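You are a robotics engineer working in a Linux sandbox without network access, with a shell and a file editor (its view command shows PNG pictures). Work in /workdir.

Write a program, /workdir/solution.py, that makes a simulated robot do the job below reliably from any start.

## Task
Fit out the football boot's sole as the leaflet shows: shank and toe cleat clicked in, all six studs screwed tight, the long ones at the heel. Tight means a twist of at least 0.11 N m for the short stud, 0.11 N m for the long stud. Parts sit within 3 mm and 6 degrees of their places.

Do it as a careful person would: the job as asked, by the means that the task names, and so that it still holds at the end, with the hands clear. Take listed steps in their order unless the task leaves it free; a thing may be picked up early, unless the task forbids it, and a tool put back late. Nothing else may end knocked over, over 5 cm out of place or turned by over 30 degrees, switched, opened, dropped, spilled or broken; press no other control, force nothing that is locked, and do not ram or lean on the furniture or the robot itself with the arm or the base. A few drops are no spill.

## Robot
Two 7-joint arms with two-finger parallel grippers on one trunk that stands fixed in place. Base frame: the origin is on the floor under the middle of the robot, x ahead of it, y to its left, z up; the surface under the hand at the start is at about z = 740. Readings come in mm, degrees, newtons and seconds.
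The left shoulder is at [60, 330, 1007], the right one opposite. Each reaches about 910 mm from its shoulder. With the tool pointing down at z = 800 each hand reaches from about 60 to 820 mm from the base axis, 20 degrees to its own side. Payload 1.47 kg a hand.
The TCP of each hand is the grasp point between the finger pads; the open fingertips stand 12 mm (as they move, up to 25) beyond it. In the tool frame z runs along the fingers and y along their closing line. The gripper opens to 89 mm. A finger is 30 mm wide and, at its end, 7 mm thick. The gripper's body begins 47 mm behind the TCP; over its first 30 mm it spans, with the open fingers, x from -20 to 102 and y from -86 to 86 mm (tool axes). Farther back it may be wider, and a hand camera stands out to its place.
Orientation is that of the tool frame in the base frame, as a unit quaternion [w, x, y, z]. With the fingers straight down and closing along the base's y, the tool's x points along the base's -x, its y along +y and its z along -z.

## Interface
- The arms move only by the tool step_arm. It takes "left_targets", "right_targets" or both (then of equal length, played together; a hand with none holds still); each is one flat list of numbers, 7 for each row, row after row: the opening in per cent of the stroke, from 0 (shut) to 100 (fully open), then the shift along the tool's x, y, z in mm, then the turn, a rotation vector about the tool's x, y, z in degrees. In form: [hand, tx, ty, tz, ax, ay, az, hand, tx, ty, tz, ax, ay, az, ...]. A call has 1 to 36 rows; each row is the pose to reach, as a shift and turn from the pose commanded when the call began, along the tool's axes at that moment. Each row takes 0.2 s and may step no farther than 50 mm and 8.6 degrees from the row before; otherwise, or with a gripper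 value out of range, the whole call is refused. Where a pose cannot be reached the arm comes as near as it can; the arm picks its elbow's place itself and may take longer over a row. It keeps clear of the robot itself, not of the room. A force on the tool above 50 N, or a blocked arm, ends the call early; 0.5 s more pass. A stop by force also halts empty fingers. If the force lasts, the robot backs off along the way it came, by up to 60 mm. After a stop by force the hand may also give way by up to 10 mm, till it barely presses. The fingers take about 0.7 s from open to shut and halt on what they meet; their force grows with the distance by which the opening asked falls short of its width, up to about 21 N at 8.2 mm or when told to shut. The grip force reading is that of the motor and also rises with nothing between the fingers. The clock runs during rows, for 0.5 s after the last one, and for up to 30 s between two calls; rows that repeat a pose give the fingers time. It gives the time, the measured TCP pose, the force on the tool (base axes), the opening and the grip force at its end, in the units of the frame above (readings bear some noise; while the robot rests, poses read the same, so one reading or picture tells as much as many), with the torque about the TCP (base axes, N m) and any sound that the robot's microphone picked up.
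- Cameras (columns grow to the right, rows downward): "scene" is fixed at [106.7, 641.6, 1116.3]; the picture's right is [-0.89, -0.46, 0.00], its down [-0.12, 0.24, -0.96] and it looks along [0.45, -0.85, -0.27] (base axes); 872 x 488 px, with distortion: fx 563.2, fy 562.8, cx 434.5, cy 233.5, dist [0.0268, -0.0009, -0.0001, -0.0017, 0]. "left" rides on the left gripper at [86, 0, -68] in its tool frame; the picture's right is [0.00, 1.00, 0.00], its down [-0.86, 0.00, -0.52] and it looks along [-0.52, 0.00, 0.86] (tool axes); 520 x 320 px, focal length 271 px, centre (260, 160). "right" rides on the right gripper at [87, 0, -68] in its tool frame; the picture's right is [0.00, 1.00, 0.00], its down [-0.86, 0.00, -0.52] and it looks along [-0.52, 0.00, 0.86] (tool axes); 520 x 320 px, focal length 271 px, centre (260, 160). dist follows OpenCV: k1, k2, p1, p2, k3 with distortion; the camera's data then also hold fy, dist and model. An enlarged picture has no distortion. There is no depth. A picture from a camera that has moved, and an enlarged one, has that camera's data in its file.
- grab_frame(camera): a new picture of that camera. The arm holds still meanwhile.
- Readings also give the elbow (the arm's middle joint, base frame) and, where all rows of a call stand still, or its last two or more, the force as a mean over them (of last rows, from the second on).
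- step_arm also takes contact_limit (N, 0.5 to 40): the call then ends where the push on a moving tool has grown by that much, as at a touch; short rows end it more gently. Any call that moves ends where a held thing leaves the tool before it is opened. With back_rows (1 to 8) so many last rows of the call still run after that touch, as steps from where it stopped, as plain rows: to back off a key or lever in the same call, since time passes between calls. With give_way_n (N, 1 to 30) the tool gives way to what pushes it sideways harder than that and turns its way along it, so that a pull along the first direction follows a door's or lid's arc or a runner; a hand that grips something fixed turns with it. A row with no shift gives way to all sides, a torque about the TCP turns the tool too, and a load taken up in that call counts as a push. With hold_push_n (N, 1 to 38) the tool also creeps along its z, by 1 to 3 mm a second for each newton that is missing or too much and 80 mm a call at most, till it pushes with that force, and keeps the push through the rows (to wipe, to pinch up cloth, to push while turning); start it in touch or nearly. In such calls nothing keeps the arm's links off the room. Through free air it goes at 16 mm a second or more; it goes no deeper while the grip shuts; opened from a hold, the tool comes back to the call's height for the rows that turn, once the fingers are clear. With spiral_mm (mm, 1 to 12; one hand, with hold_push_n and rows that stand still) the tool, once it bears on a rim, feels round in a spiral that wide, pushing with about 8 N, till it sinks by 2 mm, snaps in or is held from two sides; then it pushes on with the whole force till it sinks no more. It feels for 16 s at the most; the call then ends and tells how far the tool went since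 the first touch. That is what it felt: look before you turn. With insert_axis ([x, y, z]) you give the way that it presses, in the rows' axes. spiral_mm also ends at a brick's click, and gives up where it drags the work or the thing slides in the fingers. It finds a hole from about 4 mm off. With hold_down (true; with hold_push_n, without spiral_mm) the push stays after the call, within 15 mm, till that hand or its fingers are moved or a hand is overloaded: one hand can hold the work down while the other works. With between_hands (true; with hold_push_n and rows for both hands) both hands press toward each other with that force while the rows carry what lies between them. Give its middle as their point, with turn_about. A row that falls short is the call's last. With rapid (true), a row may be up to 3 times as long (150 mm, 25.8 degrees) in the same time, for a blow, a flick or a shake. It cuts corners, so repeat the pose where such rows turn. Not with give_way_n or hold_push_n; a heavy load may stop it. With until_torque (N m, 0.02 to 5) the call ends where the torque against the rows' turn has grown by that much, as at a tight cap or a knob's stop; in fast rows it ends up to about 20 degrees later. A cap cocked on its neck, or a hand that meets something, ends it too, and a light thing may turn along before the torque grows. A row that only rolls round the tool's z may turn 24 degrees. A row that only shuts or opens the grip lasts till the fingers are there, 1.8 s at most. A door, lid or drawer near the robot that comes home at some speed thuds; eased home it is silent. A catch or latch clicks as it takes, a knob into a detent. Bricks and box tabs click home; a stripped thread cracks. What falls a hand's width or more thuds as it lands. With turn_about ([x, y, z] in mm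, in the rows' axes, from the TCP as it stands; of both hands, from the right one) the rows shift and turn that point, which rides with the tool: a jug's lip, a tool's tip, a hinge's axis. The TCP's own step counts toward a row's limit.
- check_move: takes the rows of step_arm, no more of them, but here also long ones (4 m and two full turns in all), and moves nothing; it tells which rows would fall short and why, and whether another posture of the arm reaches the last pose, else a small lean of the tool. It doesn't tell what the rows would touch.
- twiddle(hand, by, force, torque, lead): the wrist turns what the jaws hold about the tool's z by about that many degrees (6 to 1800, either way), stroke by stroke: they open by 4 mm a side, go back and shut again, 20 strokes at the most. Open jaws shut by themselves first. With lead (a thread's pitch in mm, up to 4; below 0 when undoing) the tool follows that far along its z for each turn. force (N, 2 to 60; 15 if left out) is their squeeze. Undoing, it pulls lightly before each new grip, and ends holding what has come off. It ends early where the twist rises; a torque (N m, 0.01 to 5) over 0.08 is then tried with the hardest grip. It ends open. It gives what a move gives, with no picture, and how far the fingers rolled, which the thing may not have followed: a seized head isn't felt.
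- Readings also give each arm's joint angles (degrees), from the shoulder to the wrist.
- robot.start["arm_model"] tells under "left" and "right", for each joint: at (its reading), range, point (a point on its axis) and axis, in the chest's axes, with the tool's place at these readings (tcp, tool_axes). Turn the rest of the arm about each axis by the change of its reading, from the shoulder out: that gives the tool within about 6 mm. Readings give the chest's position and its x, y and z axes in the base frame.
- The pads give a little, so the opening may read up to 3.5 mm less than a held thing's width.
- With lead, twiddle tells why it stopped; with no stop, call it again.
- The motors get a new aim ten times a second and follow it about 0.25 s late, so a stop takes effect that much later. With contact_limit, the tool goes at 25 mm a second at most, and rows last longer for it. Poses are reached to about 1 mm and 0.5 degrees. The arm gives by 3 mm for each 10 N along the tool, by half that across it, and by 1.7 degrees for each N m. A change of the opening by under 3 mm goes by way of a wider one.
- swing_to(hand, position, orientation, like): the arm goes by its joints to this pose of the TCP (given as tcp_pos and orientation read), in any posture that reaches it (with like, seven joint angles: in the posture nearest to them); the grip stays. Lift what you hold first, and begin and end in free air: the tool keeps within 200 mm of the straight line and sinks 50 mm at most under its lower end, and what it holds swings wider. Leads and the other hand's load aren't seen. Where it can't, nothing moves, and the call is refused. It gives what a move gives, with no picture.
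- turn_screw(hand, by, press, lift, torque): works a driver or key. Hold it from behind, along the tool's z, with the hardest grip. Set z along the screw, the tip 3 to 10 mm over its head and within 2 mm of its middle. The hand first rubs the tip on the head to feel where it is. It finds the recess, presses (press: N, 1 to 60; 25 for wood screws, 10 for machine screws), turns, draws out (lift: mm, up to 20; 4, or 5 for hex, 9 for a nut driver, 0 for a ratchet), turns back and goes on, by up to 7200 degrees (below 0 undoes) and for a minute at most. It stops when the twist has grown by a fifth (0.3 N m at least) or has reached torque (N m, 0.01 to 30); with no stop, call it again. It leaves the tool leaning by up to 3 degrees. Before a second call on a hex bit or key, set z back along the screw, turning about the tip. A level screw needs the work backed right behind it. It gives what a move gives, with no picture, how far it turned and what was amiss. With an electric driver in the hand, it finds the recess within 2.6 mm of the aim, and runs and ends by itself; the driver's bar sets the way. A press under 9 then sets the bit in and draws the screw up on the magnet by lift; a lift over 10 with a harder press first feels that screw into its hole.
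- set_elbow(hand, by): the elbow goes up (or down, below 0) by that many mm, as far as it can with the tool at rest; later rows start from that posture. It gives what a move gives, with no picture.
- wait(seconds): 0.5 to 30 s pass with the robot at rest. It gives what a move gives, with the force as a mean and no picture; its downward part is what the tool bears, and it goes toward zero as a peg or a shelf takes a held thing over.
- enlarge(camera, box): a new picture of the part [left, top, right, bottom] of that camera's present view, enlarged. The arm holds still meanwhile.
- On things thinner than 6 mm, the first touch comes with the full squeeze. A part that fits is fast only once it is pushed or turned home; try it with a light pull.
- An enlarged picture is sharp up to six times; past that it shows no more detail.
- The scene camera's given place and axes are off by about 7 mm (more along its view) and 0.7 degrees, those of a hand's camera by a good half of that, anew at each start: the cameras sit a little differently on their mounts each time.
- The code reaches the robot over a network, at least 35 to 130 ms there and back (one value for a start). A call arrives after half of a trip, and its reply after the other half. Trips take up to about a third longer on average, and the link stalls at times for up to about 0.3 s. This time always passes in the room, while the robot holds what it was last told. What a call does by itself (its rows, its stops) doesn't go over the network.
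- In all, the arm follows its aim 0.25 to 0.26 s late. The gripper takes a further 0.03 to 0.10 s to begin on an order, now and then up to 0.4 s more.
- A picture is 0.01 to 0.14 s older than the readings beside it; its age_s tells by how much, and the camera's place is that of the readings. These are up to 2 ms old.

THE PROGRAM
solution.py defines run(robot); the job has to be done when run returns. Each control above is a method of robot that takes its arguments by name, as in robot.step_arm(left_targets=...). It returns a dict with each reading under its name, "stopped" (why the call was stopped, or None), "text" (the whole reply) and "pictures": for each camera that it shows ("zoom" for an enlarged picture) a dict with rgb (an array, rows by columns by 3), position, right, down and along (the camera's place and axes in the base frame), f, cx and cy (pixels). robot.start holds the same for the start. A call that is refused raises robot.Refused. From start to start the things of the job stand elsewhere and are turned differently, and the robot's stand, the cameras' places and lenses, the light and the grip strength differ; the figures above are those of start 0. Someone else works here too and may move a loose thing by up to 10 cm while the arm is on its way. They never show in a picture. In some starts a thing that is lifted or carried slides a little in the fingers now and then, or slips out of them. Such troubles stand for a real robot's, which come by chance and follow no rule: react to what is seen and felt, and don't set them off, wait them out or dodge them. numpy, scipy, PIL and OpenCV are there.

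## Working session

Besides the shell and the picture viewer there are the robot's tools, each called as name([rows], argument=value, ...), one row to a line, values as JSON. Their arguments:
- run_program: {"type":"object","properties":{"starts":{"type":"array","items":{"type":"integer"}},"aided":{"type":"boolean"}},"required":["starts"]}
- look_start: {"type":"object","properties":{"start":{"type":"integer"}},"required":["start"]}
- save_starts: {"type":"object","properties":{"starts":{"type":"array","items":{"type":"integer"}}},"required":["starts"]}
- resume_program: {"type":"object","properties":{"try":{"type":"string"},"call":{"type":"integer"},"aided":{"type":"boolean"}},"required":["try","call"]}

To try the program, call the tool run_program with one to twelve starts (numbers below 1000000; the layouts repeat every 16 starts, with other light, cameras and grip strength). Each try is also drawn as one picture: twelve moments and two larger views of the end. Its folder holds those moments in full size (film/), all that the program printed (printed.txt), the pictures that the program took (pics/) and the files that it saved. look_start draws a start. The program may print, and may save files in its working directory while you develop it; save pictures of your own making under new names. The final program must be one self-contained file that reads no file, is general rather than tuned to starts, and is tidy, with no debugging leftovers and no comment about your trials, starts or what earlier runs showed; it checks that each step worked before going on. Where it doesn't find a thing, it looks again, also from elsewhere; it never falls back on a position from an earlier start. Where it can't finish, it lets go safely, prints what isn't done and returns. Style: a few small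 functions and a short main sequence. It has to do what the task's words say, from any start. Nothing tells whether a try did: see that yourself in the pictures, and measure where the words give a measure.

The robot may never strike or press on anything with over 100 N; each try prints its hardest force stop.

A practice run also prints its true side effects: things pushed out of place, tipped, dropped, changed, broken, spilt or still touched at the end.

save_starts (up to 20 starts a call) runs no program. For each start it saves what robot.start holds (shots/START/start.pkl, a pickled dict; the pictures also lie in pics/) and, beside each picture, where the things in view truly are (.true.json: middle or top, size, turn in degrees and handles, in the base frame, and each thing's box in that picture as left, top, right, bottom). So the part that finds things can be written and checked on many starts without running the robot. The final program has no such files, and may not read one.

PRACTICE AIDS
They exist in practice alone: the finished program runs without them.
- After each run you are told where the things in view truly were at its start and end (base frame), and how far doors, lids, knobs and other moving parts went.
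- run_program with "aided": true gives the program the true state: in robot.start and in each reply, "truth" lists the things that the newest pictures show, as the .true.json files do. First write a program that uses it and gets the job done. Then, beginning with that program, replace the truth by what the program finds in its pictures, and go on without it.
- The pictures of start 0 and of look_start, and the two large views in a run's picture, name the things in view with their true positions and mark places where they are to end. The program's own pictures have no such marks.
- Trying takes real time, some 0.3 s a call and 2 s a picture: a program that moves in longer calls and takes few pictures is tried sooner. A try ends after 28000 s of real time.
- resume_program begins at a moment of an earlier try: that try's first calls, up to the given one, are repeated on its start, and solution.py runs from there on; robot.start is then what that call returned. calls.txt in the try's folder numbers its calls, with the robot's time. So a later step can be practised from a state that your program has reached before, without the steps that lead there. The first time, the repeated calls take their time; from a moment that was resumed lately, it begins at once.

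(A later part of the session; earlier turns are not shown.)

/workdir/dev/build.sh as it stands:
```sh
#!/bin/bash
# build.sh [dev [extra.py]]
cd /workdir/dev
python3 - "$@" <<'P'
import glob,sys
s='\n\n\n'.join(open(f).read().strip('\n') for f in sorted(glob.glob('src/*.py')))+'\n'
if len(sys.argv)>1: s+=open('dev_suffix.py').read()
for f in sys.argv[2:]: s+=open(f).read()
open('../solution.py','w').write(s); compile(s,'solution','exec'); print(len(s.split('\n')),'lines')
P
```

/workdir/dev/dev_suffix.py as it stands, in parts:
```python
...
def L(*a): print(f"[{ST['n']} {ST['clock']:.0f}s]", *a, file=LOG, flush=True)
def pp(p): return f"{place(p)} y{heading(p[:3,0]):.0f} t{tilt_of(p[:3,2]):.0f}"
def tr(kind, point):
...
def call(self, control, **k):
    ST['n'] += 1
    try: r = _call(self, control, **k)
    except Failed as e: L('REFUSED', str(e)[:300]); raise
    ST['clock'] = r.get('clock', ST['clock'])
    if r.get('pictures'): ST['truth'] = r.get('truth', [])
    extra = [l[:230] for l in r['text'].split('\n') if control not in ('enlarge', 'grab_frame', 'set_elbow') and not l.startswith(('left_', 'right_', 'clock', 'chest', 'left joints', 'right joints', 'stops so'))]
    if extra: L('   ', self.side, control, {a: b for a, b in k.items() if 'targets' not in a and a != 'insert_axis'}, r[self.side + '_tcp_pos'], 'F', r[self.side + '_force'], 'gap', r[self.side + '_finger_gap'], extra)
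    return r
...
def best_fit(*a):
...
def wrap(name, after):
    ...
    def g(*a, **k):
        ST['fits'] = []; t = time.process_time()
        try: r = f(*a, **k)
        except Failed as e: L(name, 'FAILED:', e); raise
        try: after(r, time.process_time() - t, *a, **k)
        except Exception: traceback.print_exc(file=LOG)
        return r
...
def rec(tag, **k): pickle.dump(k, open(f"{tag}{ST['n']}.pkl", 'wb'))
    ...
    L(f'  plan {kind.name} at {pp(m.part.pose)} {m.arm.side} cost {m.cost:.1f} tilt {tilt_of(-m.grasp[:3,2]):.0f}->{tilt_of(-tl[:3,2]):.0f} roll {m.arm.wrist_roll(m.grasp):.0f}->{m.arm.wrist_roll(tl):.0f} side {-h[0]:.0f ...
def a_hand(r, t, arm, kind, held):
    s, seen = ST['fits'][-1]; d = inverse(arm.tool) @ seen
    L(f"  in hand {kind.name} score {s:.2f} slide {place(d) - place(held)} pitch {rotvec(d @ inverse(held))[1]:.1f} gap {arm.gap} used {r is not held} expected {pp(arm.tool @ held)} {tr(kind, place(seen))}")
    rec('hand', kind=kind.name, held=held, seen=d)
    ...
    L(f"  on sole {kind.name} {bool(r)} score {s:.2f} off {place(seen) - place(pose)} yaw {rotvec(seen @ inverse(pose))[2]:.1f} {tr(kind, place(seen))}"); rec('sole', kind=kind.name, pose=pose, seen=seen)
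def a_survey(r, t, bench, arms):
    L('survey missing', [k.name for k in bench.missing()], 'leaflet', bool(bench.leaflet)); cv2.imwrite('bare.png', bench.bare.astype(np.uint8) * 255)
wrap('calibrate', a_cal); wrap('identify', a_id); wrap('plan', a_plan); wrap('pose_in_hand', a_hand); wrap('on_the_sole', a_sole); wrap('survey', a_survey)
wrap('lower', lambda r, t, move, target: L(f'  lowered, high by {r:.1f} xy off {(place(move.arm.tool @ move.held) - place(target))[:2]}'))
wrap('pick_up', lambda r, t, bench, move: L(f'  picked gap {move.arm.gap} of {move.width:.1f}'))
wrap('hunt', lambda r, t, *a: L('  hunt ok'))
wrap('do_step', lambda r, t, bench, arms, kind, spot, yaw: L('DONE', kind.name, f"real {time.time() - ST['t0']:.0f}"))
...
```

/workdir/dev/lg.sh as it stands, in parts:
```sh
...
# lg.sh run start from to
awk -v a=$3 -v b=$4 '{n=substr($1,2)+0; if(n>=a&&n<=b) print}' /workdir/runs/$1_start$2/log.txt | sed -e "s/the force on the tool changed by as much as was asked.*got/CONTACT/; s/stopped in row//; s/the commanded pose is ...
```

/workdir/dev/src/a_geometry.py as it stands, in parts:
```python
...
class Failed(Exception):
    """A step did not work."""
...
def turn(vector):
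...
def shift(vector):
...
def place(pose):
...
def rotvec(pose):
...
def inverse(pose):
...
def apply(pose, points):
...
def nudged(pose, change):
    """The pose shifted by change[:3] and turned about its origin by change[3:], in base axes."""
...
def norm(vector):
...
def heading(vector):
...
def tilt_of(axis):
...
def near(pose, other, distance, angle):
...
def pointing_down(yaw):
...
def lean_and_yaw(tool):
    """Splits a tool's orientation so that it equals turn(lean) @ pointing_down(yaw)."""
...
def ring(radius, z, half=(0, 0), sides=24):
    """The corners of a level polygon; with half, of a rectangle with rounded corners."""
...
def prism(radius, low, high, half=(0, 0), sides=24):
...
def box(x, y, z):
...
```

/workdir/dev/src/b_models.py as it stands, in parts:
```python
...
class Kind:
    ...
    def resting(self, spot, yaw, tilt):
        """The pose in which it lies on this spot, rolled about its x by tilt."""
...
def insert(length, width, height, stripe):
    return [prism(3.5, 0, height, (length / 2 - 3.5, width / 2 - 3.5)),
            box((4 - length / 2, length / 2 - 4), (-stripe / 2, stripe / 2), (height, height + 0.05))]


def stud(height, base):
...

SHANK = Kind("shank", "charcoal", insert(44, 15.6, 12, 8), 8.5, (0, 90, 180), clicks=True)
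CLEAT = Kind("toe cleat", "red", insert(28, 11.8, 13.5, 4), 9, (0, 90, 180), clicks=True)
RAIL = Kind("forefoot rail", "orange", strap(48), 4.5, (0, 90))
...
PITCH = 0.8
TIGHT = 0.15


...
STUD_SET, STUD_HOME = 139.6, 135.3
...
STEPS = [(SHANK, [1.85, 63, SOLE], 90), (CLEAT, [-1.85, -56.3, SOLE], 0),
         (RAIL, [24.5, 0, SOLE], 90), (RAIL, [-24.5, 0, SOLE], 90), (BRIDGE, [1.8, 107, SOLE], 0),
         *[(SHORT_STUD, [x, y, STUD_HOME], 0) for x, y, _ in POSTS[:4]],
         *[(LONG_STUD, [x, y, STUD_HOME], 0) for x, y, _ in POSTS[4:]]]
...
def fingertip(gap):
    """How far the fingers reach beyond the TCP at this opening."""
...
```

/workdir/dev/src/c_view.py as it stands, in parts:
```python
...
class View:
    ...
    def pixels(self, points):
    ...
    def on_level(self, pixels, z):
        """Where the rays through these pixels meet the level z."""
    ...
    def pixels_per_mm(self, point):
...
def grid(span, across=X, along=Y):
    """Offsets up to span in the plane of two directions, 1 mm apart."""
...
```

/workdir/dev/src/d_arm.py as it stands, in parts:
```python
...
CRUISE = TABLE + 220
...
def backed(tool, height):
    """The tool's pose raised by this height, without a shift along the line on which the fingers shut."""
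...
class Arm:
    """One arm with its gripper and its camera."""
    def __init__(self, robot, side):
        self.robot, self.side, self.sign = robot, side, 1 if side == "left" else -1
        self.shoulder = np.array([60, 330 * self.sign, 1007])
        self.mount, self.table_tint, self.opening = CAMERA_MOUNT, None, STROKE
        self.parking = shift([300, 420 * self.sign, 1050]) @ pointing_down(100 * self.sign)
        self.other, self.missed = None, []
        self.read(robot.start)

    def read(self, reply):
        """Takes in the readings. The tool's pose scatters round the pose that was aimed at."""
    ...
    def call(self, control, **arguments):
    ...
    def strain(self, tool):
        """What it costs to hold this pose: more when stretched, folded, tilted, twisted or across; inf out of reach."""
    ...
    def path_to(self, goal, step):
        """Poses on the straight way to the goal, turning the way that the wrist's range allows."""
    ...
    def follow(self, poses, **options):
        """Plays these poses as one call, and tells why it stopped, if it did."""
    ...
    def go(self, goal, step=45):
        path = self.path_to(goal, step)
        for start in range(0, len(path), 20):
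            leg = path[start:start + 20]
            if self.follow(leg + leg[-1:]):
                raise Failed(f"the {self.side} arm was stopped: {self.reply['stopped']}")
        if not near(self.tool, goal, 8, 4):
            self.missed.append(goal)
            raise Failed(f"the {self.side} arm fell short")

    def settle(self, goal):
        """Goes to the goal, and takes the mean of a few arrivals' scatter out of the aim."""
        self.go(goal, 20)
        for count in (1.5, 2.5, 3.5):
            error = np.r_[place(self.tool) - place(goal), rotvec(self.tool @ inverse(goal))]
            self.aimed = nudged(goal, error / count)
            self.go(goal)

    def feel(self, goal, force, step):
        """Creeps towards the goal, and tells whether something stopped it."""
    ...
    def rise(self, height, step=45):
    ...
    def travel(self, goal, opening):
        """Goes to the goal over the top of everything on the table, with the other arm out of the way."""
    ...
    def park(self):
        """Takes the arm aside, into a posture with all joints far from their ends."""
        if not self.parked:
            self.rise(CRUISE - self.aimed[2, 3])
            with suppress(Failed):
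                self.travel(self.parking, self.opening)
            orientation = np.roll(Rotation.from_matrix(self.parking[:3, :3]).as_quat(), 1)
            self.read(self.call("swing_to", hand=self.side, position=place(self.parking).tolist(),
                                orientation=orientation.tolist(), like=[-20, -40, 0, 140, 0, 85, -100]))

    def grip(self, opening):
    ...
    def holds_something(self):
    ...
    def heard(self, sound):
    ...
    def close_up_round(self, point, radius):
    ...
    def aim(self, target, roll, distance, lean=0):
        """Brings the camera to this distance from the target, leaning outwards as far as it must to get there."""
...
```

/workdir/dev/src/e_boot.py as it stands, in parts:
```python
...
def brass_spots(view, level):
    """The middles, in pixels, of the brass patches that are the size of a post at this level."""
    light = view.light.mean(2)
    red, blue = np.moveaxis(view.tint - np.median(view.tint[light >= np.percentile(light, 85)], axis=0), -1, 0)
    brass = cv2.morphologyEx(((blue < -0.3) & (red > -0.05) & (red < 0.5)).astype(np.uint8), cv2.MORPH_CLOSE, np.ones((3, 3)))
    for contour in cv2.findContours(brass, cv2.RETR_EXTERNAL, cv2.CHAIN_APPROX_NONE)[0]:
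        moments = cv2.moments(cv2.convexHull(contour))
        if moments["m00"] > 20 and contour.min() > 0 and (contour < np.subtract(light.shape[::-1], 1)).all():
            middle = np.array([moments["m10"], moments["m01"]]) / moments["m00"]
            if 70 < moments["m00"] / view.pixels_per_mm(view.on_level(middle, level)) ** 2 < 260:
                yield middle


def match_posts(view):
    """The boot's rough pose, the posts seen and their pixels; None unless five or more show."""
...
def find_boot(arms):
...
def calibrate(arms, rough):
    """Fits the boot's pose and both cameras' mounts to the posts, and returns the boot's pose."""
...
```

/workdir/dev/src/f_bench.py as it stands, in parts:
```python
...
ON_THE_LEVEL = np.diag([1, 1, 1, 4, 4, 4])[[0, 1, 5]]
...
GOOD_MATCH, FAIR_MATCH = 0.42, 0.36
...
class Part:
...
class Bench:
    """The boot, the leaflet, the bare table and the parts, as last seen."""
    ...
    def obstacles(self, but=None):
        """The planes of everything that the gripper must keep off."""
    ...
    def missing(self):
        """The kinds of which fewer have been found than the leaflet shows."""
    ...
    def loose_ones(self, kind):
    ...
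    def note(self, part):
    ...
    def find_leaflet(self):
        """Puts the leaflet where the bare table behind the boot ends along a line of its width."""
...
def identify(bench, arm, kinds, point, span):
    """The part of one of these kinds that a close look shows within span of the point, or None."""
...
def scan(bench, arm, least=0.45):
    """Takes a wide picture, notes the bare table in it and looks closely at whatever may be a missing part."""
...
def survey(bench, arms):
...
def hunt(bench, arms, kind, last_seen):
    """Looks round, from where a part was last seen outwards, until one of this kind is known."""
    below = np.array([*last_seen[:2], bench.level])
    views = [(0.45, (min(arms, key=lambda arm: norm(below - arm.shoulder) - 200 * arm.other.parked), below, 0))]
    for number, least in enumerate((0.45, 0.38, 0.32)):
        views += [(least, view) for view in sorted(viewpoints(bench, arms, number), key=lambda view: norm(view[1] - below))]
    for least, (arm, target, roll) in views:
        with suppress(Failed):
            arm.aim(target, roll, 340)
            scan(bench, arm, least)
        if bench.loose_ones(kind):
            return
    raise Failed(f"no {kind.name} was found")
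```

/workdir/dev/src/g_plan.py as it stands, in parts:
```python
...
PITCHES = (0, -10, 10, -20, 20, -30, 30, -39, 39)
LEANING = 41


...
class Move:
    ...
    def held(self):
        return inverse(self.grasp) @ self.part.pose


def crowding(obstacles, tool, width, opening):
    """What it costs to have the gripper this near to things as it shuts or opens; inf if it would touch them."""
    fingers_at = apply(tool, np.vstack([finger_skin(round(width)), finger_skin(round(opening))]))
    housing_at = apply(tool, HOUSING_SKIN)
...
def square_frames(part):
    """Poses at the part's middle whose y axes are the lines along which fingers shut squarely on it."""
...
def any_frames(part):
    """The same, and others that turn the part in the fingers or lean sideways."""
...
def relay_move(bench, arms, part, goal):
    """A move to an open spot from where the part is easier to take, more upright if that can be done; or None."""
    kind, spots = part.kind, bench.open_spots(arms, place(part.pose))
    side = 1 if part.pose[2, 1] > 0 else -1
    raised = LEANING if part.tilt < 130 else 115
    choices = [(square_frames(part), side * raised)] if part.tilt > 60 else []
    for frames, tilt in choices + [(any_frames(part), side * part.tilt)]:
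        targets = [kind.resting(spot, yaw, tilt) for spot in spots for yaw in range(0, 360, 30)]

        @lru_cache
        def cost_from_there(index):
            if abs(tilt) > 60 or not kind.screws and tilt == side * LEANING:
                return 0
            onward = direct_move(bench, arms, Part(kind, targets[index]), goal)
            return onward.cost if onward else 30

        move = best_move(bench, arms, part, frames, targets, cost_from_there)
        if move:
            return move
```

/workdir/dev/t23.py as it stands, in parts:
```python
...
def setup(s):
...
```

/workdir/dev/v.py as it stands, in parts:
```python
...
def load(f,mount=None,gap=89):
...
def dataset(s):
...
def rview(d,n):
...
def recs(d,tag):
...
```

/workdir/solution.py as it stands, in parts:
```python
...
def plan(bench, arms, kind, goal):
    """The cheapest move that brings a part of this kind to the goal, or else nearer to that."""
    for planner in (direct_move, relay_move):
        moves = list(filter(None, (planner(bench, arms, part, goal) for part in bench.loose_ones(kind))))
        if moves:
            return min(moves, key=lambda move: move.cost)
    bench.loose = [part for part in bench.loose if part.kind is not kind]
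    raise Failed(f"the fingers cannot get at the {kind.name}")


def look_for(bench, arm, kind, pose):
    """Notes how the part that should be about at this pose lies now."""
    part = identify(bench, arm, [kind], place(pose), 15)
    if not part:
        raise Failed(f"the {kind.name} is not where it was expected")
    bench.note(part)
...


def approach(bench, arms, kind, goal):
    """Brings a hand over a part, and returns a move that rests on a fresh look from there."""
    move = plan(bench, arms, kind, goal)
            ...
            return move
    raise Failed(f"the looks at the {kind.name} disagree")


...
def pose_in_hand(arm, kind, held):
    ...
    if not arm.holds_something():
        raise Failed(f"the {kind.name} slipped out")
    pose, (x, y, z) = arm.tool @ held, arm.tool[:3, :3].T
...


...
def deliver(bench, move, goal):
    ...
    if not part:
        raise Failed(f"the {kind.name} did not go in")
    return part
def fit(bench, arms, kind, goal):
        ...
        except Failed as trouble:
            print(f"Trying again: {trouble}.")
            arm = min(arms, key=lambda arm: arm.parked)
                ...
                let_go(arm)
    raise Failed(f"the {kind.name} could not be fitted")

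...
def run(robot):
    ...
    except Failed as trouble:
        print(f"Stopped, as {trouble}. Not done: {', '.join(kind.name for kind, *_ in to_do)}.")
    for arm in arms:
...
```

```bash
cd /workdir/dev; cp -r src src_013; python3 - <<'E'
import re
def sub(f,a,b):
    s=open('src/'+f).read(); assert a in s,(f,a); open('src/'+f,'w').write(s.replace(a,b))
sub('b_models.py','''    return [prism(3.5, 0, height, (length / 2 - 3.5, width / 2 - 3.5)),
            box(''','''    half = length / 2 - 3.5, width / 2 - 3.5
    return [np.vstack([prism(3.5, 0, height - 1.1, half), ring(2.4, height, half)]),
            box(''')
sub('b_models.py','insert(44, 15.6, 12, 8)','insert(44, 15.6, 11.5, 8)')
sub('b_models.py','insert(28, 11.8, 13.5, 4)','insert(28, 11.8, 13, 4)')
sub('b_models.py','TIGHT = 0.15','TIGHT = 0.15\nLEAST_TURN = 1700')
sub('e_boot.py','''moments["m00"] > 20 and''','''moments["m00"] > 12 and''')
sub('e_boot.py','''            if 70 < moments["m00"] / view.pixels_per_mm(view.on_level(middle, level)) ** 2 < 260:''',
'''            if 50 < (moments["m00"] + len(contour)) / view.pixels_per_mm(view.on_level(middle, level)) ** 2 < 280:''')
sub('d_arm.py','''        self.parking = shift([300, 420 * self.sign, 1050]) @ pointing_down(100 * self.sign)
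        self.other, self.missed = None, []''','''        self.parking = shift([486, 529 * self.sign, 1050]) @ pointing_down(205 * self.sign)
        self.other, self.last_grasp, self.missed = None, None, []''')
sub('d_arm.py','''        path = self.path_to(goal, step)
        for start in range(0, len(path), 20):
            leg = path[start:start + 20]
            if self.follow(leg + leg[-1:]):
                raise Failed(f"the {self.side} arm was stopped: {self.reply['stopped']}")
        if not near(self.tool, goal, 8, 4):
            self.missed.append(goal)
            raise Failed(f"the {self.side} arm fell short")
''','''        for _ in range(2):
            path = self.path_to(goal, step)
            for start in range(0, len(path), 20):
                leg = path[start:start + 20]
                if self.follow(leg + leg[-1:]):
                    raise Failed(f"the {self.side} arm was stopped: {self.reply['stopped']}")
            if not near(self.tool, goal, 6, 3):
                self.follow([self.aimed] * 4)
                self.aimed = self.tool
            if near(self.tool, goal, 6, 3):
                return
        self.missed.append(goal)
        raise Failed(f"the {self.side} arm fell short")
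''')
sub('d_arm.py','(1.5, 2.5, 3.5)','(1.2, 2.2, 3.2)')
sub('d_arm.py','''        if not self.parked:
            self.rise(CRUISE - self.aimed[2, 3])
            with suppress(Failed):
                self.travel(self.parking, self.opening)
            orientation = np.roll(Rotation.from_matrix(self.parking[:3, :3]).as_quat(), 1)
            self.read(self.call("swing_to", hand=self.side, position=place(self.parking).tolist(),
                                orientation=orientation.tolist(), like=[-20, -40, 0, 140, 0, 85, -100]))
''','''        if self.parked:
            return
        with suppress(Failed):
            self.travel(self.parking, self.opening)
        if self.tool[2, 3] > CRUISE - 25:
            orientation = np.roll(Rotation.from_matrix(self.parking[:3, :3]).as_quat(), 1)
            with suppress(Failed):
                self.read(self.call("swing_to", hand=self.side, position=place(self.parking).tolist(),
                                    orientation=orientation.tolist(), like=[-25, 0, 0, 100, 0, 80, 0]))
''')
sub('g_plan.py','''LEANING = 41
''','')
sub('g_plan.py','''    raised = LEANING if part.tilt < 130 else 115
    choices = [(square_frames(part), side * raised)] if part.tilt > 60 else []
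    for frames, tilt in choices + [(any_frames(part), side * part.tilt)]:
        targets = [kind.resting(spot, yaw, tilt) for spot in spots for yaw in range(0, 360, 30)]

        @lru_cache
        def cost_from_there(index):
            if abs(tilt) > 60 or not kind.screws and tilt == side * LEANING:
                return 0
''','''    raised = 112 if part.tilt > 130 else 41 if kind.screws else 24
    choices = [(square_frames(part), raised, gap) for gap in (0, 6, 12) if part.tilt > 60]
    for frames, tilt, gap in choices + [(any_frames(part), part.tilt, 0)]:
        targets = [kind.resting(spot + Z * gap, yaw, side * tilt) for spot in spots for yaw in range(0, 360, 30)]

        @lru_cache
        def cost_from_there(index):
            if tilt > 60 or tilt == raised and not kind.screws:
                return 0
''')
sub('f_bench.py','''        if bench.loose_ones(kind):
            return
    raise Failed(f"no {kind.name} was found")''','''        if bench.loose_ones(kind):
            return True
    return False''')
sub('f_bench.py','''until one of this kind is known."""''','''and tells whether one of this kind is then known."""''')
E
cat > src/h_hands.py <<'E'
# ---------------------------------------------------------------- handling the parts

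HOVER = 60
ATTEMPTS = 16


def plan(bench, arms, kind, goal):
    """The cheapest move that brings a part of this kind to the goal, or else nearer to that."""
    for planner in (direct_move, relay_move):
        moves = list(filter(None, (planner(bench, arms, part, goal) for part in bench.loose_ones(kind))))
        if moves:
            return min(moves, key=lambda move: move.cost)
    bench.loose = [part for part in bench.loose if part.kind is not kind]
    raise Failed(f"the fingers cannot get at the {kind.name}")


def look_for(bench, arm, kind, pose):
    """Notes how the part that should be about at this pose lies now."""
    part = identify(bench, arm, [kind], place(pose), 15)
    if not part:
        raise Failed(f"the {kind.name} is not where it was expected")
    bench.note(part)
    return part


def approach(bench, arms, kind, goal):
    """Brings a hand over a part, and returns a move that rests on a fresh look from there."""
    move = plan(bench, arms, kind, goal)
    for _ in range(4):
        move.arm.travel(backed(move.grasp, HOVER), move.opening)
        bench.loose.remove(move.part)
        part = look_for(bench, move.arm, kind, move.part.pose)
        move = plan(bench, arms, kind, goal)
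        if move.part is part and near(move.arm.tool, backed(move.grasp, HOVER), 20, 15):
            return move
    raise Failed(f"the looks at the {kind.name} disagree")


def pick_up(bench, move):
    """Takes the part and lifts it, gently at first in case it is fast."""
    arm = move.arm
    arm.travel(backed(move.grasp, HOVER), move.opening)
    arm.settle(backed(move.grasp, 24))
    bench.loose.remove(move.part)
    bench.tried_grasps.append(move.grasp)
    if arm.feel(move.grasp, 4, 3):
        raise Failed(f"the fingers met something over the {move.part.kind.name}")
    arm.aimed = move.grasp
    arm.grip(0)
    arm.last_grasp = move.grasp = move.grasp @ shift(place(inverse(move.grasp) @ arm.tool) * [1, 0, 1])
    if abs(arm.gap - move.width) > 3.5 or arm.feel(backed(arm.aimed, 12), 15, 3):
        arm.grip(move.opening)
        raise Failed(f"the {move.part.kind.name} did not come up")
    arm.rise(HOVER - 12, 15)


def pose_in_hand(move):
    """How the part sits in the fingers now: it may have slid, tipped or rolled between the pads."""
    arm, kind = move.arm, move.part.kind
    if not arm.holds_something():
        raise Failed(f"the {kind.name} slipped out")
    rolled = turn(Z * 30 * (kind.screws and abs(arm.gap - move.width) > 1.6))
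    pose, (x, y, z) = arm.tool @ move.held @ rolled, arm.tool[:3, :3].T
    view = arm.close_up_round(place(pose), kind.radius + 12)
    poses = [nudged(pose, np.r_[z * depth, y * pitch]) for depth in range(-9, 10, 3) for pitch in range(-24, 25, 8)]
    freedoms = np.array([np.r_[x, 0, 0, 0], np.r_[z, 0, 0, 0], np.r_[0, 0, 0, 4 * y]])
    score, seen = best_fit(kind.solid, poses, view, np.arange(-12, 13)[:, None] * x, freedoms)
    across = norm(view.pixels(place(seen)) - view.pixels(place(pose))) / view.pixels_per_mm(place(pose))
    slid = across > 2.2 or norm(rotvec(seen @ inverse(pose))) > (8 if kind.screws else 4)
    return inverse(arm.tool) @ seen @ inverse(rolled) if score > FAIR_MATCH and slid else move.held


def lower(arm, tool, force):
    """Creeps down to this pose of the tool, or a little past it, until something bears."""
    arm.settle(shift(Z * 12) @ tool)
    arm.feel(shift(Z * -8) @ tool, force, 1)


def let_go(arm):
    arm.grip(arm.gap + 5)
    arm.rise(HOVER, 15)


def put_down(arm, tool):
    arm.travel(shift(Z * 22) @ tool, 0)
    lower(arm, tool, 3)
    let_go(arm)


def put_in(bench, move):
    """Sets the held part on the sole, and feels it into place unless it has plainly gone home."""
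    arm, kind = move.arm, move.part.kind
    arm.travel(shift(Z * 22) @ move.target @ inverse(move.held), 0)
    tool = move.target @ inverse(pose_in_hand(move))
    if arm.strain(tool) + crowding(bench.obstacles(), shift(Z) @ tool, move.width, move.width + 5) == np.inf:
        raise Failed(f"the {kind.name} has moved too far in the fingers")
    lower(arm, tool, 6)
    home = arm.heard("snap") if kind.clicks else not kind.screws and arm.tool[2, 3] < tool[2, 3] + 2.5
    if not home and arm.holds_something():
        arm.follow([arm.aimed] * 3, hold_push_n=10, spiral_mm=4, insert_axis=(-arm.tool[2, :3]).tolist())
        home = not kind.clicks or arm.heard("snap") or arm.tool[2, 3] < tool[2, 3] + 0.5
    let_go(arm)
    if not home:
        raise Failed(f"the {kind.name} did not go in")


def on_the_sole(arm, kind, *places):
    """The part that a close look shows at one of these poses, or None."""
    view = arm.close_up_round(place(places[0]), kind.radius + 10)
    for pose in places:
        poses = [pose @ turn(Z * yaw) for yaw in (range(0, 60, 8) if kind.screws else (-4, 0, 4))]
        score, seen = best_fit(kind.solid, poses, view, grid(6), ON_THE_LEVEL)
        if score > GOOD_MATCH and norm(place(seen) - place(pose)) < 1.6:
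            return Part(kind, shift(place(pose) - place(seen)) @ seen, score)


def bring(bench, arms, kind, goal):
    """Moves a part once. Returns it if it is then at the goal, and None if it was put down to be taken anew."""
    move = approach(bench, arms, kind, goal)
    pick_up(bench, move)
    if norm(place(move.target) - place(goal)) > 1:
        put_down(move.arm, move.target @ inverse(move.held))
        look_for(bench, move.arm, kind, move.target)
        return None
    put_in(bench, move)
    part = on_the_sole(move.arm, kind, goal)
    if not part:
        raise Failed(f"the {kind.name} does not sit in its place")
    return part


def tighten(arms, stud, home):
    """Screws a stud down until it withstands the torque. Returns it then, and None if it only spins."""
    def grasp_at(yaw):
        return shift(place(home) + Z * (0.8 + fingertip(17))) @ pointing_down(yaw)

    grasps_round = [(arm, grasp_at(heading(stud.pose[:3, 0]) + yaw)) for arm in arms for yaw in range(0, 360, 60)]
    arm, tool = min(grasps_round, key=lambda grasp: grasp[0].strain(grasp[1]) + 3 * grasp[0].parked)
    arm.travel(backed(tool, HOVER), 26)
    turned = stops = 0
    while turned < 1.6 * LEAST_TURN and stops < (1 if turned > LEAST_TURN else 2):
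        arm.settle(tool)
        stopped = arm.read(arm.call("twiddle", hand=arm.side, by=540, lead=PITCH, torque=TIGHT))
        if stopped and "rose to the torque" not in stopped:
            arm.grip(32)
            raise Failed(f"the fingers lost the {stud.kind.name}")
        turned += arm.rolled()
        stops = stops + 1 if stopped else 0
        tool = grasp_at(lean_and_yaw(arm.tool)[1])
    arm.rise(HOVER, 15)
    part = on_the_sole(arm, stud.kind, home) if stops else None
    if stops and not part:
        raise Failed(f"the {stud.kind.name} came tight too high")
    return part


def stand_back(arms):
    """Puts back what a hand still holds and takes both arms aside. Returns where the work was broken off."""
    arm = min(arms, key=lambda arm: arm.parked)
    if arm.holds_something():
        arm.park()
        with suppress(Failed):
            put_down(arm, arm.last_grasp)
    broken_off = place(arm.tool)
    for arm in arms:
        arm.park()
    return broken_off


def already_there(bench, arms, kind, home, goal):
    """The part if a look shows it in its place after all, else None. One that should click is taken anew."""
    arm = min(arms, key=lambda arm: norm(place(goal) - arm.shoulder))
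    with suppress(Failed):
        arm.aim(place(goal), 0, 170)
        part = on_the_sole(arm, kind, goal, home)
        return bench.note(part) if part and kind.clicks else part


def do_step(bench, arms, kind, spot, yaw):
    """Fits one part, looking and trying anew after each mishap."""
    home = bench.boot @ shift(spot + Z * kind.grip_height) @ turn(Z * yaw)
    goal = shift(Z * (STUD_SET - STUD_HOME) * kind.screws) @ home
    part, last_seen = None, place(goal)
    for _ in range(ATTEMPTS):
        if not part and kind in bench.missing() and not hunt(bench, arms, kind, last_seen):
            raise Failed(f"no {kind.name} was found")
        try:
            part = part or bring(bench, arms, kind, goal)
            done = tighten(arms, part, home) if part and kind.screws else part
            if done:
                return bench.fitted.append(done)
            part = part and bench.note(part)
        except Failed as trouble:
            print(f"Trying again: {trouble}.")
            last_seen = stand_back(arms)
            part = already_there(bench, arms, kind, home, goal)
    raise Failed(f"the {kind.name} could not be fitted")


def run(robot):
    arms = left, right = Arm(robot, "left"), Arm(robot, "right")
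    left.other, right.other = right, left
    to_do = list(STEPS)
    try:
        bench = Bench(calibrate(arms, find_boot(arms)))
        survey(bench, arms)
        while to_do:
            do_step(bench, arms, *to_do[0])
            to_do.pop(0)
    except Failed as trouble:
        print(f"Stopped, as {trouble}. Not done: {', '.join(kind.name for kind, *_ in to_do)}.")
    stand_back(arms)
E
grep -n "failed_grasps" src/*.py; grep -h twiddle ../runs/013_start0/log.txt | head -1; grep -c "heard: snap" ../runs/013_start*/log.txt; grep -h -A1 "heard: snap" ../runs/013_start*/log.txt | grep -o "high by [-0-9.]*" | tr '\n' ' '; cat t23.py
```

```text
src/f_bench.py:29:        self.loose, self.fitted, self.failed_grasps = [], [], []
src/g_plan.py:56:        cost += 3 * sum(near(middle, failed, 25, 14) for failed in bench.failed_grasps)
[248 517s]     right twiddle {'hand': 'right', 'by': 1080, 'lead': 0.8, 'torque': 0.15} [568.5, -144.4, 911.7] F [1.1, -0.7, -0.2] gap 26.1 ['fingers rolled: 1080.0', 'strokes: 8']
../runs/013_start0/log.txt:2
../runs/013_start1/log.txt:2
../runs/013_start10/log.txt:2
../runs/013_start11/log.txt:1
../runs/013_start12/log.txt:2
../runs/013_start2/log.txt:2
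../runs/013_start3/log.txt:2
../runs/013_start4/log.txt:2
../runs/013_start5/log.txt:2
../runs/013_start6/log.txt:2
../runs/013_start7/log.txt:0
../runs/013_start9/log.txt:2
high by -0.1 high by 1.6 high by -0.1 high by 0.3 high by -0.2 high by -0.2 high by -0.1 high by 0.3 high by 0.2 high by 0.1 high by 0.0 high by -0.2 high by -0.2 high by -0.2 high by -0.2 high by 0.3 high by 0.1 from v import *
class R:
    def __init__(s): s.start=start(0)
def setup(s):
    BO={0:(593,-121),1:(443,29),2:(593,-71),3:(493,-21),4:(493,-121),5:(543,29),6:(443,29),7:(643,-21),8:(443,29),9:(543,-71),10:(443,29),11:(593,-21),12:(493,29),13:(493,-71),14:(543,-121),15:(443,-71)}
    r=R(); arms=[Arm(r,'left'),Arm(r,'right')]; arms[0].other,arms[1].other=arms[1],arms[0]
    b=Bench(shift([*BO[s],740.]))
    return r,arms,b
if __name__=='__main__':
  ims=[]
  for s in map(int,sys.argv[1:]):
    r,arms,b=setup(s); d,M,B,T=dataset(s)
    b.missing=lambda:[]
    for a,m in zip(arms,M):
        for k in range(4):
            a.picture=lambda: load(f'{d}/s_{a.side}{k}.pkl',m); scan(b,a)
    t0=time.time(); b.find_leaflet()
    L=[t for t in T if t['name']=='leaflet'][0]
    print('layout',s,'leaflet out-of true front corners',[round(outside(b.leaflet[0],apply(shift([*L['centre'][:2],741])@turn(Z*(L['yaw']+90)),[-96,y,0]))) for y in(-210,210)] if b.leaflet else None,'%.1fs'%(time.time()-t0))
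    HEAD={(3,-31):58,(3,-2):88,(4,102):-170,(4,43):133,(5,-81):-171,(12,-62):3,(13,175):-95,(13,-20):-85,(15,-7):84}
    for t in T:
        k=[k for k in KINDS if k.name in t['name']]
        if not k: continue
        k=k[0]; tilt=min(k.tilts,key=lambda x:abs(x-t['tilt'])); yaw=t['yaw']+90*(k is CLEAT)
        if tilt: yaw=HEAD[s,int(t['yaw'])]+90
        p=k.resting(np.array([*t['centre'][:2],750. if t['foot_top_z'][0]>745 else 740.]),yaw,tilt)
        if tilt: p=shift(-p[:3,2]*[1,1,0]*(0.3 if k is SHORT_STUD else 2.3))@p
        b.loose.append(Part(k,p))
    im=np.stack([b.bare*120]*3,-1).astype(np.uint8)
    for k,xyz,yaw in STEPS:
        goal=b.boot@shift([xyz[0],xyz[1],(STUD_SET if k.screws else xyz[2])+k.grip_height])@turn(Z*yaw)
        part=[p for p in b.loose if p.kind is k][0]
        for n in range(4):
            t0=time.time(); m=direct_move(b,arms,part,goal); how='direct'
            if not m: m=relay_move(b,arms,part,goal); how='relay'
            if not m: print('  NO PLAN',k.name,place(part.pose)-place(b.boot),part.tilt); break
            tl=m.target@inverse(m.held); h=place(m.held)
            if how=='relay' or m.cost>5 or time.time()-t0>3: print(f'  {k.name:13s} t{part.tilt:3.0f} at {(place(part.pose)-place(b.boot))[:2].round()} {how} {m.arm.side:5s} cost {m.cost:.1f} tilt {tilt_of(-m.grasp[:3,2]):.0f}->{tilt_of(-tl[:3,2]):.0f} roll {m.arm.wrist_roll(m.grasp):.0f}->{m.arm.wrist_roll(tl):.0f} side {-h[0]:.0f} depth {fingertip(m.width)-h[2]:.1f} w {m.width:.1f}/{m.opening:.0f} to {place(m.target).round()} t{tilt_of(m.target[:3,2]):.0f} {time.time()-t0:.1f}s')
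            b.loose.remove(part)
            if how=='direct': break
            c=((place(m.target)-b.cells[0,0])/CELL).astype(int); cv2.circle(im,(c[1],c[0]),3,(0,0,255),-1)
            part=Part(k,k.resting(np.array([*place(m.target)[:2],740]),heading(m.target[:3,0]),min(k.tilts,key=lambda x:abs(x-tilt_of(m.target[:3,2]))))); b.loose.append(part)
        if part in b.loose: b.loose.remove(part)
        b.fitted.append(Part(k,b.boot@shift([xyz[0],xyz[1],xyz[2]+k.grip_height])@turn(Z*yaw)))
    ims.append(im)
  mont(ims,2,f'../m{1+(sys.argv[1]!="3")}.png',2)
```

```bash
cd /workdir/dev; python3 - <<'E'
def sub(f,a,b):
    s=open('src/'+f).read(); assert a in s,(f,a); open('src/'+f,'w').write(s.replace(a,b))
sub('f_bench.py','failed_grasps','tried_grasps')
sub('g_plan.py','near(middle, failed, 25, 14) for failed in bench.failed_grasps','near(middle, tried, 25, 14) for tried in bench.tried_grasps')
sub('h_hands.py','''    arm.travel(shift(Z * 22) @ move.target @ inverse(move.held), 0)
    tool = move.target @ inverse(pose_in_hand(move))
    if arm.strain(tool) + crowding(bench.obstacles(), shift(Z) @ tool, move.width, move.width + 5) == np.inf:
''','''    arm.travel(shift(Z * 22) @ move.release, 0)
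    tool = move.target @ inverse(pose_in_hand(move))
    cost = arm.strain(tool) + crowding(bench.obstacles(), shift(Z) @ tool, move.width, move.width + 5)
    if cost == np.inf and not near(tool, move.release, 3, 4):
''')
sub('h_hands.py','put_down(move.arm, move.target @ inverse(move.held))','put_down(move.arm, move.release)')
sub('g_plan.py','''        return inverse(self.grasp) @ self.part.pose
''','''        return inverse(self.grasp) @ self.part.pose

    @property
    def release(self):
        return self.target @ inverse(self.held)
''')
s=open('src/h_hands.py').read()
a=s.index('def tighten'); b=s.index('def stand_back')
s=s[:a]+'''def tighten(arms, stud, home):
    """Screws a stud down, and tells whether it came to withstand the torque."""
    def grasp_at(yaw):
        return shift(place(home) + Z * (0.8 + fingertip(17))) @ pointing_down(yaw)

    grasps_round = [(arm, grasp_at(heading(stud.pose[:3, 0]) + yaw)) for arm in arms for yaw in range(0, 360, 60)]
    arm, tool = min(grasps_round, key=lambda grasp: grasp[0].strain(grasp[1]) + 3 * grasp[0].parked)
    arm.travel(backed(tool, HOVER), 26)
    turned = stops = 0
    for _ in range(6):
        arm.settle(tool)
        stopped = arm.read(arm.call("twiddle", hand=arm.side, by=540, lead=PITCH, torque=TIGHT))
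        if stopped and "rose to the torque" not in stopped:
            arm.grip(32)
            raise Failed(f"the fingers lost the {stud.kind.name}")
        turned, stops = turned + arm.reply["fingers rolled"], stops + 1 if stopped else 0
        tool = grasp_at(lean_and_yaw(arm.tool)[1])
        if stops > (turned < LEAST_TURN):
            break
    arm.rise(HOVER, 15)
    if stops and turned < LEAST_TURN and not on_the_sole(arm, stud.kind, home):
        raise Failed(f"the {stud.kind.name} jammed before it was down")
    if stops:
        stud.pose = shift(place(home)) @ turn(Z * lean_and_yaw(tool)[1])
    return stops > 0


'''+s[b:]
a=s.index('def already_there'); b=s.index('def run')
s=s[:a]+'''def already_there(bench, arms, kind, home, goal):
    """The part if a look shows it in its place after all, else None. One that has to click is taken anew."""
    arm = min(arms, key=lambda arm: norm(place(goal) - arm.shoulder))
    with suppress(Failed):
        arm.aim(place(goal), 0, 170)
        part = on_the_sole(arm, kind, goal, home)
        if not (part and kind.clicks):
            return part
        bench.note(part)
    return None


def do_step(bench, arms, kind, spot, yaw):
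    """Fits one part and returns it, looking and trying anew after each mishap."""
    home = bench.boot @ shift(spot + Z * kind.grip_height) @ turn(Z * yaw)
    goal = shift(Z * (STUD_SET - STUD_HOME) * kind.screws) @ home
    part, last_seen, bench.tried_grasps = None, place(goal), []
    for _ in range(ATTEMPTS):
        if not part and kind in bench.missing() and not hunt(bench, arms, kind, last_seen):
            raise Failed(f"no {kind.name} was found")
        try:
            part = part or bring(bench, arms, kind, goal)
            if part and (not kind.screws or tighten(arms, part, home)):
                return part
            if part:
                bench.note(part)
            part = None
        except Failed as trouble:
            print(f"Trying again: {trouble}.")
            last_seen = stand_back(arms)
            part = already_there(bench, arms, kind, home, goal)
    raise Failed(f"the {kind.name} could not be fitted")


'''+s[b:]
s=s.replace("            do_step(bench, arms, *to_do[0])\n","            bench.fitted.append(do_step(bench, arms, *to_do[0]))\n")
open('src/h_hands.py','w').write(s)

s=open('dev_suffix.py').read()
a=s.index('def a_hand'); b=s.index('def a_survey')
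s=s[:a]+'''def a_hand(r, t, move):
    arm, kind, held = move.arm, move.part.kind, move.held
    s, seen = ST['fits'][-1]; d = inverse(arm.tool) @ seen
    L(f"  in hand {kind.name} score {s:.2f} slide {place(d) - place(held)} pitch {rotvec(d @ inverse(held))[1]:.1f} gap {arm.gap} used {not np.allclose(r, held)} expected {pp(arm.tool @ held)} {tr(kind, place(seen))}")
    rec('hand', kind=kind.name, held=held, seen=d); ST['tool'] = move.target @ inverse(r)
def a_sole(r, t, arm, kind, *places):
    s, seen = ST['fits'][-1]; pose = places[len(ST['fits']) - 1]
    L(f"  on sole {kind.name} {bool(r)} score {s:.2f} off {place(seen) - place(pose)} yaw {rotvec(seen @ inverse(pose))[2]:.1f} {tr(kind, place(seen))}"); rec('sole', kind=kind.name, pose=pose, seen=seen)
'''+s[b:]
s=s.replace("""wrap('lower', lambda r, t, move, target: L(f'  lowered, high by {r:.1f} xy off {(place(move.arm.tool @ move.held) - place(target))[:2]}'))""",
"""wrap('lower', lambda r, t, arm, tool, force: L(f'  lowered, off {place(arm.tool) - place(tool)}'))
for _n in ('put_in', 'put_down', 'tighten', 'approach'): wrap(_n, lambda *a: None)""")
s=s.replace("wrap('hunt', lambda r, t, *a: L('  hunt ok'))","wrap('hunt', lambda r, t, *a: L('  hunt', r))")
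s=s.replace("""        except Failed as e: L(name, 'FAILED:', e); raise""","""        except Failed as e:
            if not hasattr(e, 'told'): L(name, 'FAILED:', e)
            e.told = 1; raise""")
open('dev_suffix.py','w').write(s)
E
cat > t30.py <<'E'
from v import *
# post matching on all recorded wide/close views before calibration
for d in sorted(glob.glob('/workdir/runs/013_start*')):
    ns=sorted(int(_re.findall(r'v(\d+)\.pkl',f)[0]) for f in glob.glob(d+'/v*.pkl'))
    try: nb=next(recs(d,'boot'))[0]
    except StopIteration: nb=41
    out=[]
    for n in ns:
        if n<=nb:
            v=rview(d,n); m=match_posts(v); out.append(len(m[1]) if m else 0)
    print(d[-8:],out)
E
python3 t30.py; python3 - <<'E'
import pickle,glob
print(open(glob.glob('/workdir/runs/013_start0/calls.txt')[0]).read()[:100])
E
grep -n "fingers rolled" -r /workdir/dev/*.py | head; grep -h "on sole" ../runs/013_start*/log.txt | awk '{print $5,$6,$(NF>0?0:0)}' | grep -o "\(shank\|cleat\|rail\|bridge\|stud\) [TF][a-z]* score [0-9.]*" | sort -k4 -n | head -8
```

```text
1 3.4 s step_arm
2 5.2 s swing_to
3 8.2 s step_arm
4 8.3 s grab_frame
5 11.6 s step_arm
6 13.0 s swi
stud True score 0.59
stud True score 0.59
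stud True score 0.59
stud True score 0.59
stud True score 0.59
stud True score 0.60
stud True score 0.60
stud True score 0.60Traceback (most recent call last):
  File "/workdir/dev/t30.py", line 4, in <module>
    ns=sorted(int(_re.findall(r'v(\d+)\.pkl',f)[0]) for f in glob.glob(d+'/v*.pkl'))
  File "/workdir/dev/t30.py", line 4, in <genexpr>
    ns=sorted(int(_re.findall(r'v(\d+)\.pkl',f)[0]) for f in glob.glob(d+'/v*.pkl'))
                  ^^^
NameError: name '_re' is not defined. Did you mean: 're'?
```

```bash
cd /workdir/dev; sed -i 's/_re\./re./' t30.py; export OMP_NUM_THREADS=1; python3 t30.py; cat > x3.py <<'E'

def run(robot):
    arms = left, right = Arm(robot, "left"), Arm(robot, "right")
    left.other, right.other = right, left
    for a in arms:
        a.park(); print(a.reply[a.side + '_joint angles'], a.parked)
    r = robot.twiddle(hand='left', by=60, lead=0.8, torque=0.15)
    print([k for k in r if not k.startswith(('left', 'right'))], r.get('fingers rolled'), r['stopped'])
E
./build.sh dev x3.py
```

```text
3_start0 [0, 6, 0, 6, 0, 0, 0, 0, 6, 6, 6, 6, 6, 6, 6, 6, 6, 6, 6]
3_start1 [6, 0, 5, 6, 6, 6, 6, 6, 6, 6, 6, 6, 6]
_start10 [6, 0, 5, 0, 6, 5, 6, 6, 6, 6, 6, 6, 6, 6, 6, 6]
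_start11 [6, 6, 6, 5, 6, 6, 6, 6, 6, 6, 6]
_start12 [6, 0, 5, 0, 6, 6, 6, 6, 6, 6, 6, 6, 6, 6, 6, 6]
3_start2 [6, 6, 6, 6, 6, 6, 6, 6, 6, 6, 6]
3_start3 [6, 6, 6, 6, 6, 6, 6, 6, 6, 6, 6, 6]
3_start4 [0, 6, 6, 6, 6, 6, 6, 6, 6, 6, 6, 6]
3_start5 [6, 6, 6, 6, 6, 6, 6, 6, 6, 6, 6]
3_start6 [5, 0, 5, 0, 6, 6, 6, 6, 6, 6, 6, 6, 6, 6, 6]
3_start7 [6, 6, 6, 6, 5, 6, 0, 6, 0, 0]
3_start9 [6, 6, 6, 6, 6, 6, 6, 6, 6, 6, 6]
1276 lines
```

run_program(starts=[7], aided=true)

```text
start 7: the program ran to its end; ended at 20 s after 7 calls; force stops 0; side effects: none; picture: runs/015_start7/film.png
truly, at the start (base frame, mm): forefoot rail middle [535.0, 281.0, 744.0], turned 109.0 degrees; forefoot rail middle [523.0, 134.0, 744.0], turned 133.0 degrees; heel bridge middle [761.0, 231.0, 744.0], turned -64.0 degrees; arch shank middle [686.0, 327.0, 746.0], turned -122.0 degrees; toe cleat middle [786.0, 122.0, 747.0], turned 103.0 degrees; short stud middle [493.0, -59.0, 750.0], turned -178.0 degrees; short stud middle [529.0, -315.0, 750.0], turned 162.0 degrees; short stud middle [639.0, -179.0, 760.0], turned -56.0 degrees; short stud middle [639.0, -225.0, 760.0], turned -39.0 degrees; long stud middle [480.0, -236.0, 752.0], turned -95.0 degrees; long stud middle [639.0, -271.0, 762.0], turned -5.0 degrees
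truly, at the end (base frame, mm): forefoot rail middle [535.0, 281.0, 744.0], turned 109.0 degrees; forefoot rail middle [523.0, 134.0, 744.0], turned 133.0 degrees; heel bridge middle [761.0, 231.0, 744.0], turned -64.0 degrees; arch shank middle [686.0, 327.0, 746.0], turned -122.0 degrees; toe cleat middle [786.0, 122.0, 747.0], turned 103.0 degrees; short stud middle [493.0, -59.0, 750.0], turned -178.0 degrees; short stud middle [529.0, -315.0, 750.0], turned 162.0 degrees; short stud middle [639.0, -179.0, 760.0], turned -56.0 degrees; short stud middle [639.0, -225.0, 760.0], turned -39.0 degrees; long stud middle [480.0, -236.0, 752.0], turned -95.0 degrees; long stud middle [639.0, -271.0, 762.0], turned -5.0 degrees; red scrap tray middle [675.0, 690.0, 760.0], turned -90.0 degrees
[-6.6, -1.7, -18.2, 105.0, -0.4, 76.7, 0.2] True
[-1.7, -2.0, -22.8, 105.4, -1.0, 76.5, 0.6] True
['stopped', 'text', 'clock', 'chest position', 'chest axes', 'fingers rolled', 'strokes', 'truth', 'pictures'] 0.0 the jaws are shut, and hold nothing
```

```bash
cd /workdir/dev; cat > t31.py <<'E'
from t23 import *
s=4
r,arms,b=setup(s); d,M,B,T=dataset(s)
b.missing=lambda:[]
for a,m in zip(arms,M):
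    for k in range(4):
        a.picture=lambda: load(f'{d}/s_{a.side}{k}.pkl',m); scan(b,a)
b.find_leaflet()
rng=np.random.default_rng(int(sys.argv[1]))
for k,xyz,yaw in [STEPS[i] for i in map(int,sys.argv[2:])]:
  goal=b.boot@shift([xyz[0],xyz[1],(STUD_SET if k.screws else xyz[2])+k.grip_height])@turn(Z*yaw)
  for tilt in [t for t in k.tilts if t>60]:
    part=Part(k,k.resting(place(b.boot)+[rng.uniform(-120,120),rng.uniform(200,300),0],rng.uniform(0,360),tilt)); b.loose=[part]
    t0=time.time(); m=relay_move(b,arms,part,goal)
    if not m: print('NO PLAN',k.name,tilt); continue
    h=place(m.held); print(f'{k.name:13s} t{part.tilt:3.0f} {m.arm.side:5s} cost {m.cost:.1f} tilt {tilt_of(-m.grasp[:3,2]):.0f}->{tilt_of(-m.release[:3,2]):.0f} side {-h[0]:.0f} depth {fingertip(m.width)-h[2]:.1f} w {m.width:.1f} to t{tilt_of(m.target[:3,2]):.0f} gap {apply(m.target,k.corners)[:,2].min()-740:.0f} {time.time()-t0:.1f}s',flush=True)
E
export OMP_NUM_THREADS=1 OPENBLAS_NUM_THREADS=1; (timeout 550 python3 t31.py 1 0 1 2 > /tmp/a.txt 2>&1 &) ; timeout 550 python3 t31.py 2 5 9; cat /tmp/a.txt
```

```text
short stud    t 90 left  cost 12.0 tilt 10->39 side -8 depth 3.0 w 19.4 to t41 gap 0 9.4s
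short stud    t180 right cost 9.3 tilt 10->58 side 8 depth 3.0 w 19.4 to t112 gap 0 3.9s
long stud     t104 left  cost 12.2 tilt 10->54 side 8 depth 3.0 w 19.4 to t41 gap 0 8.0s
long stud     t180 left  cost 6.8 tilt 10->58 side 8 depth 3.0 w 19.4 to t112 gap 0 1.3s
shank         t 90 left  cost 9.1 tilt 10->56 side 8 depth 3.0 w 43.9 to t24 gap 0 1.3s
shank         t180 left  cost 10.9 tilt 0->68 side 11 depth 2.0 w 43.9 to t112 gap 12 1.4s
toe cleat     t 90 left  cost 8.5 tilt 0->66 side 11 depth 3.0 w 27.9 to t24 gap 6 4.2s
toe cleat     t180 right cost 10.0 tilt 0->68 side 11 depth 2.0 w 27.9 to t112 gap 12 3.8s
forefoot rail t 90 left  cost 7.2 tilt 10->56 side 11 depth 3.0 w 69.0 to t24 gap 0 1.3s
```

```bash
cd /workdir/dev; ./build.sh dev
```

```text
1268 lines
```

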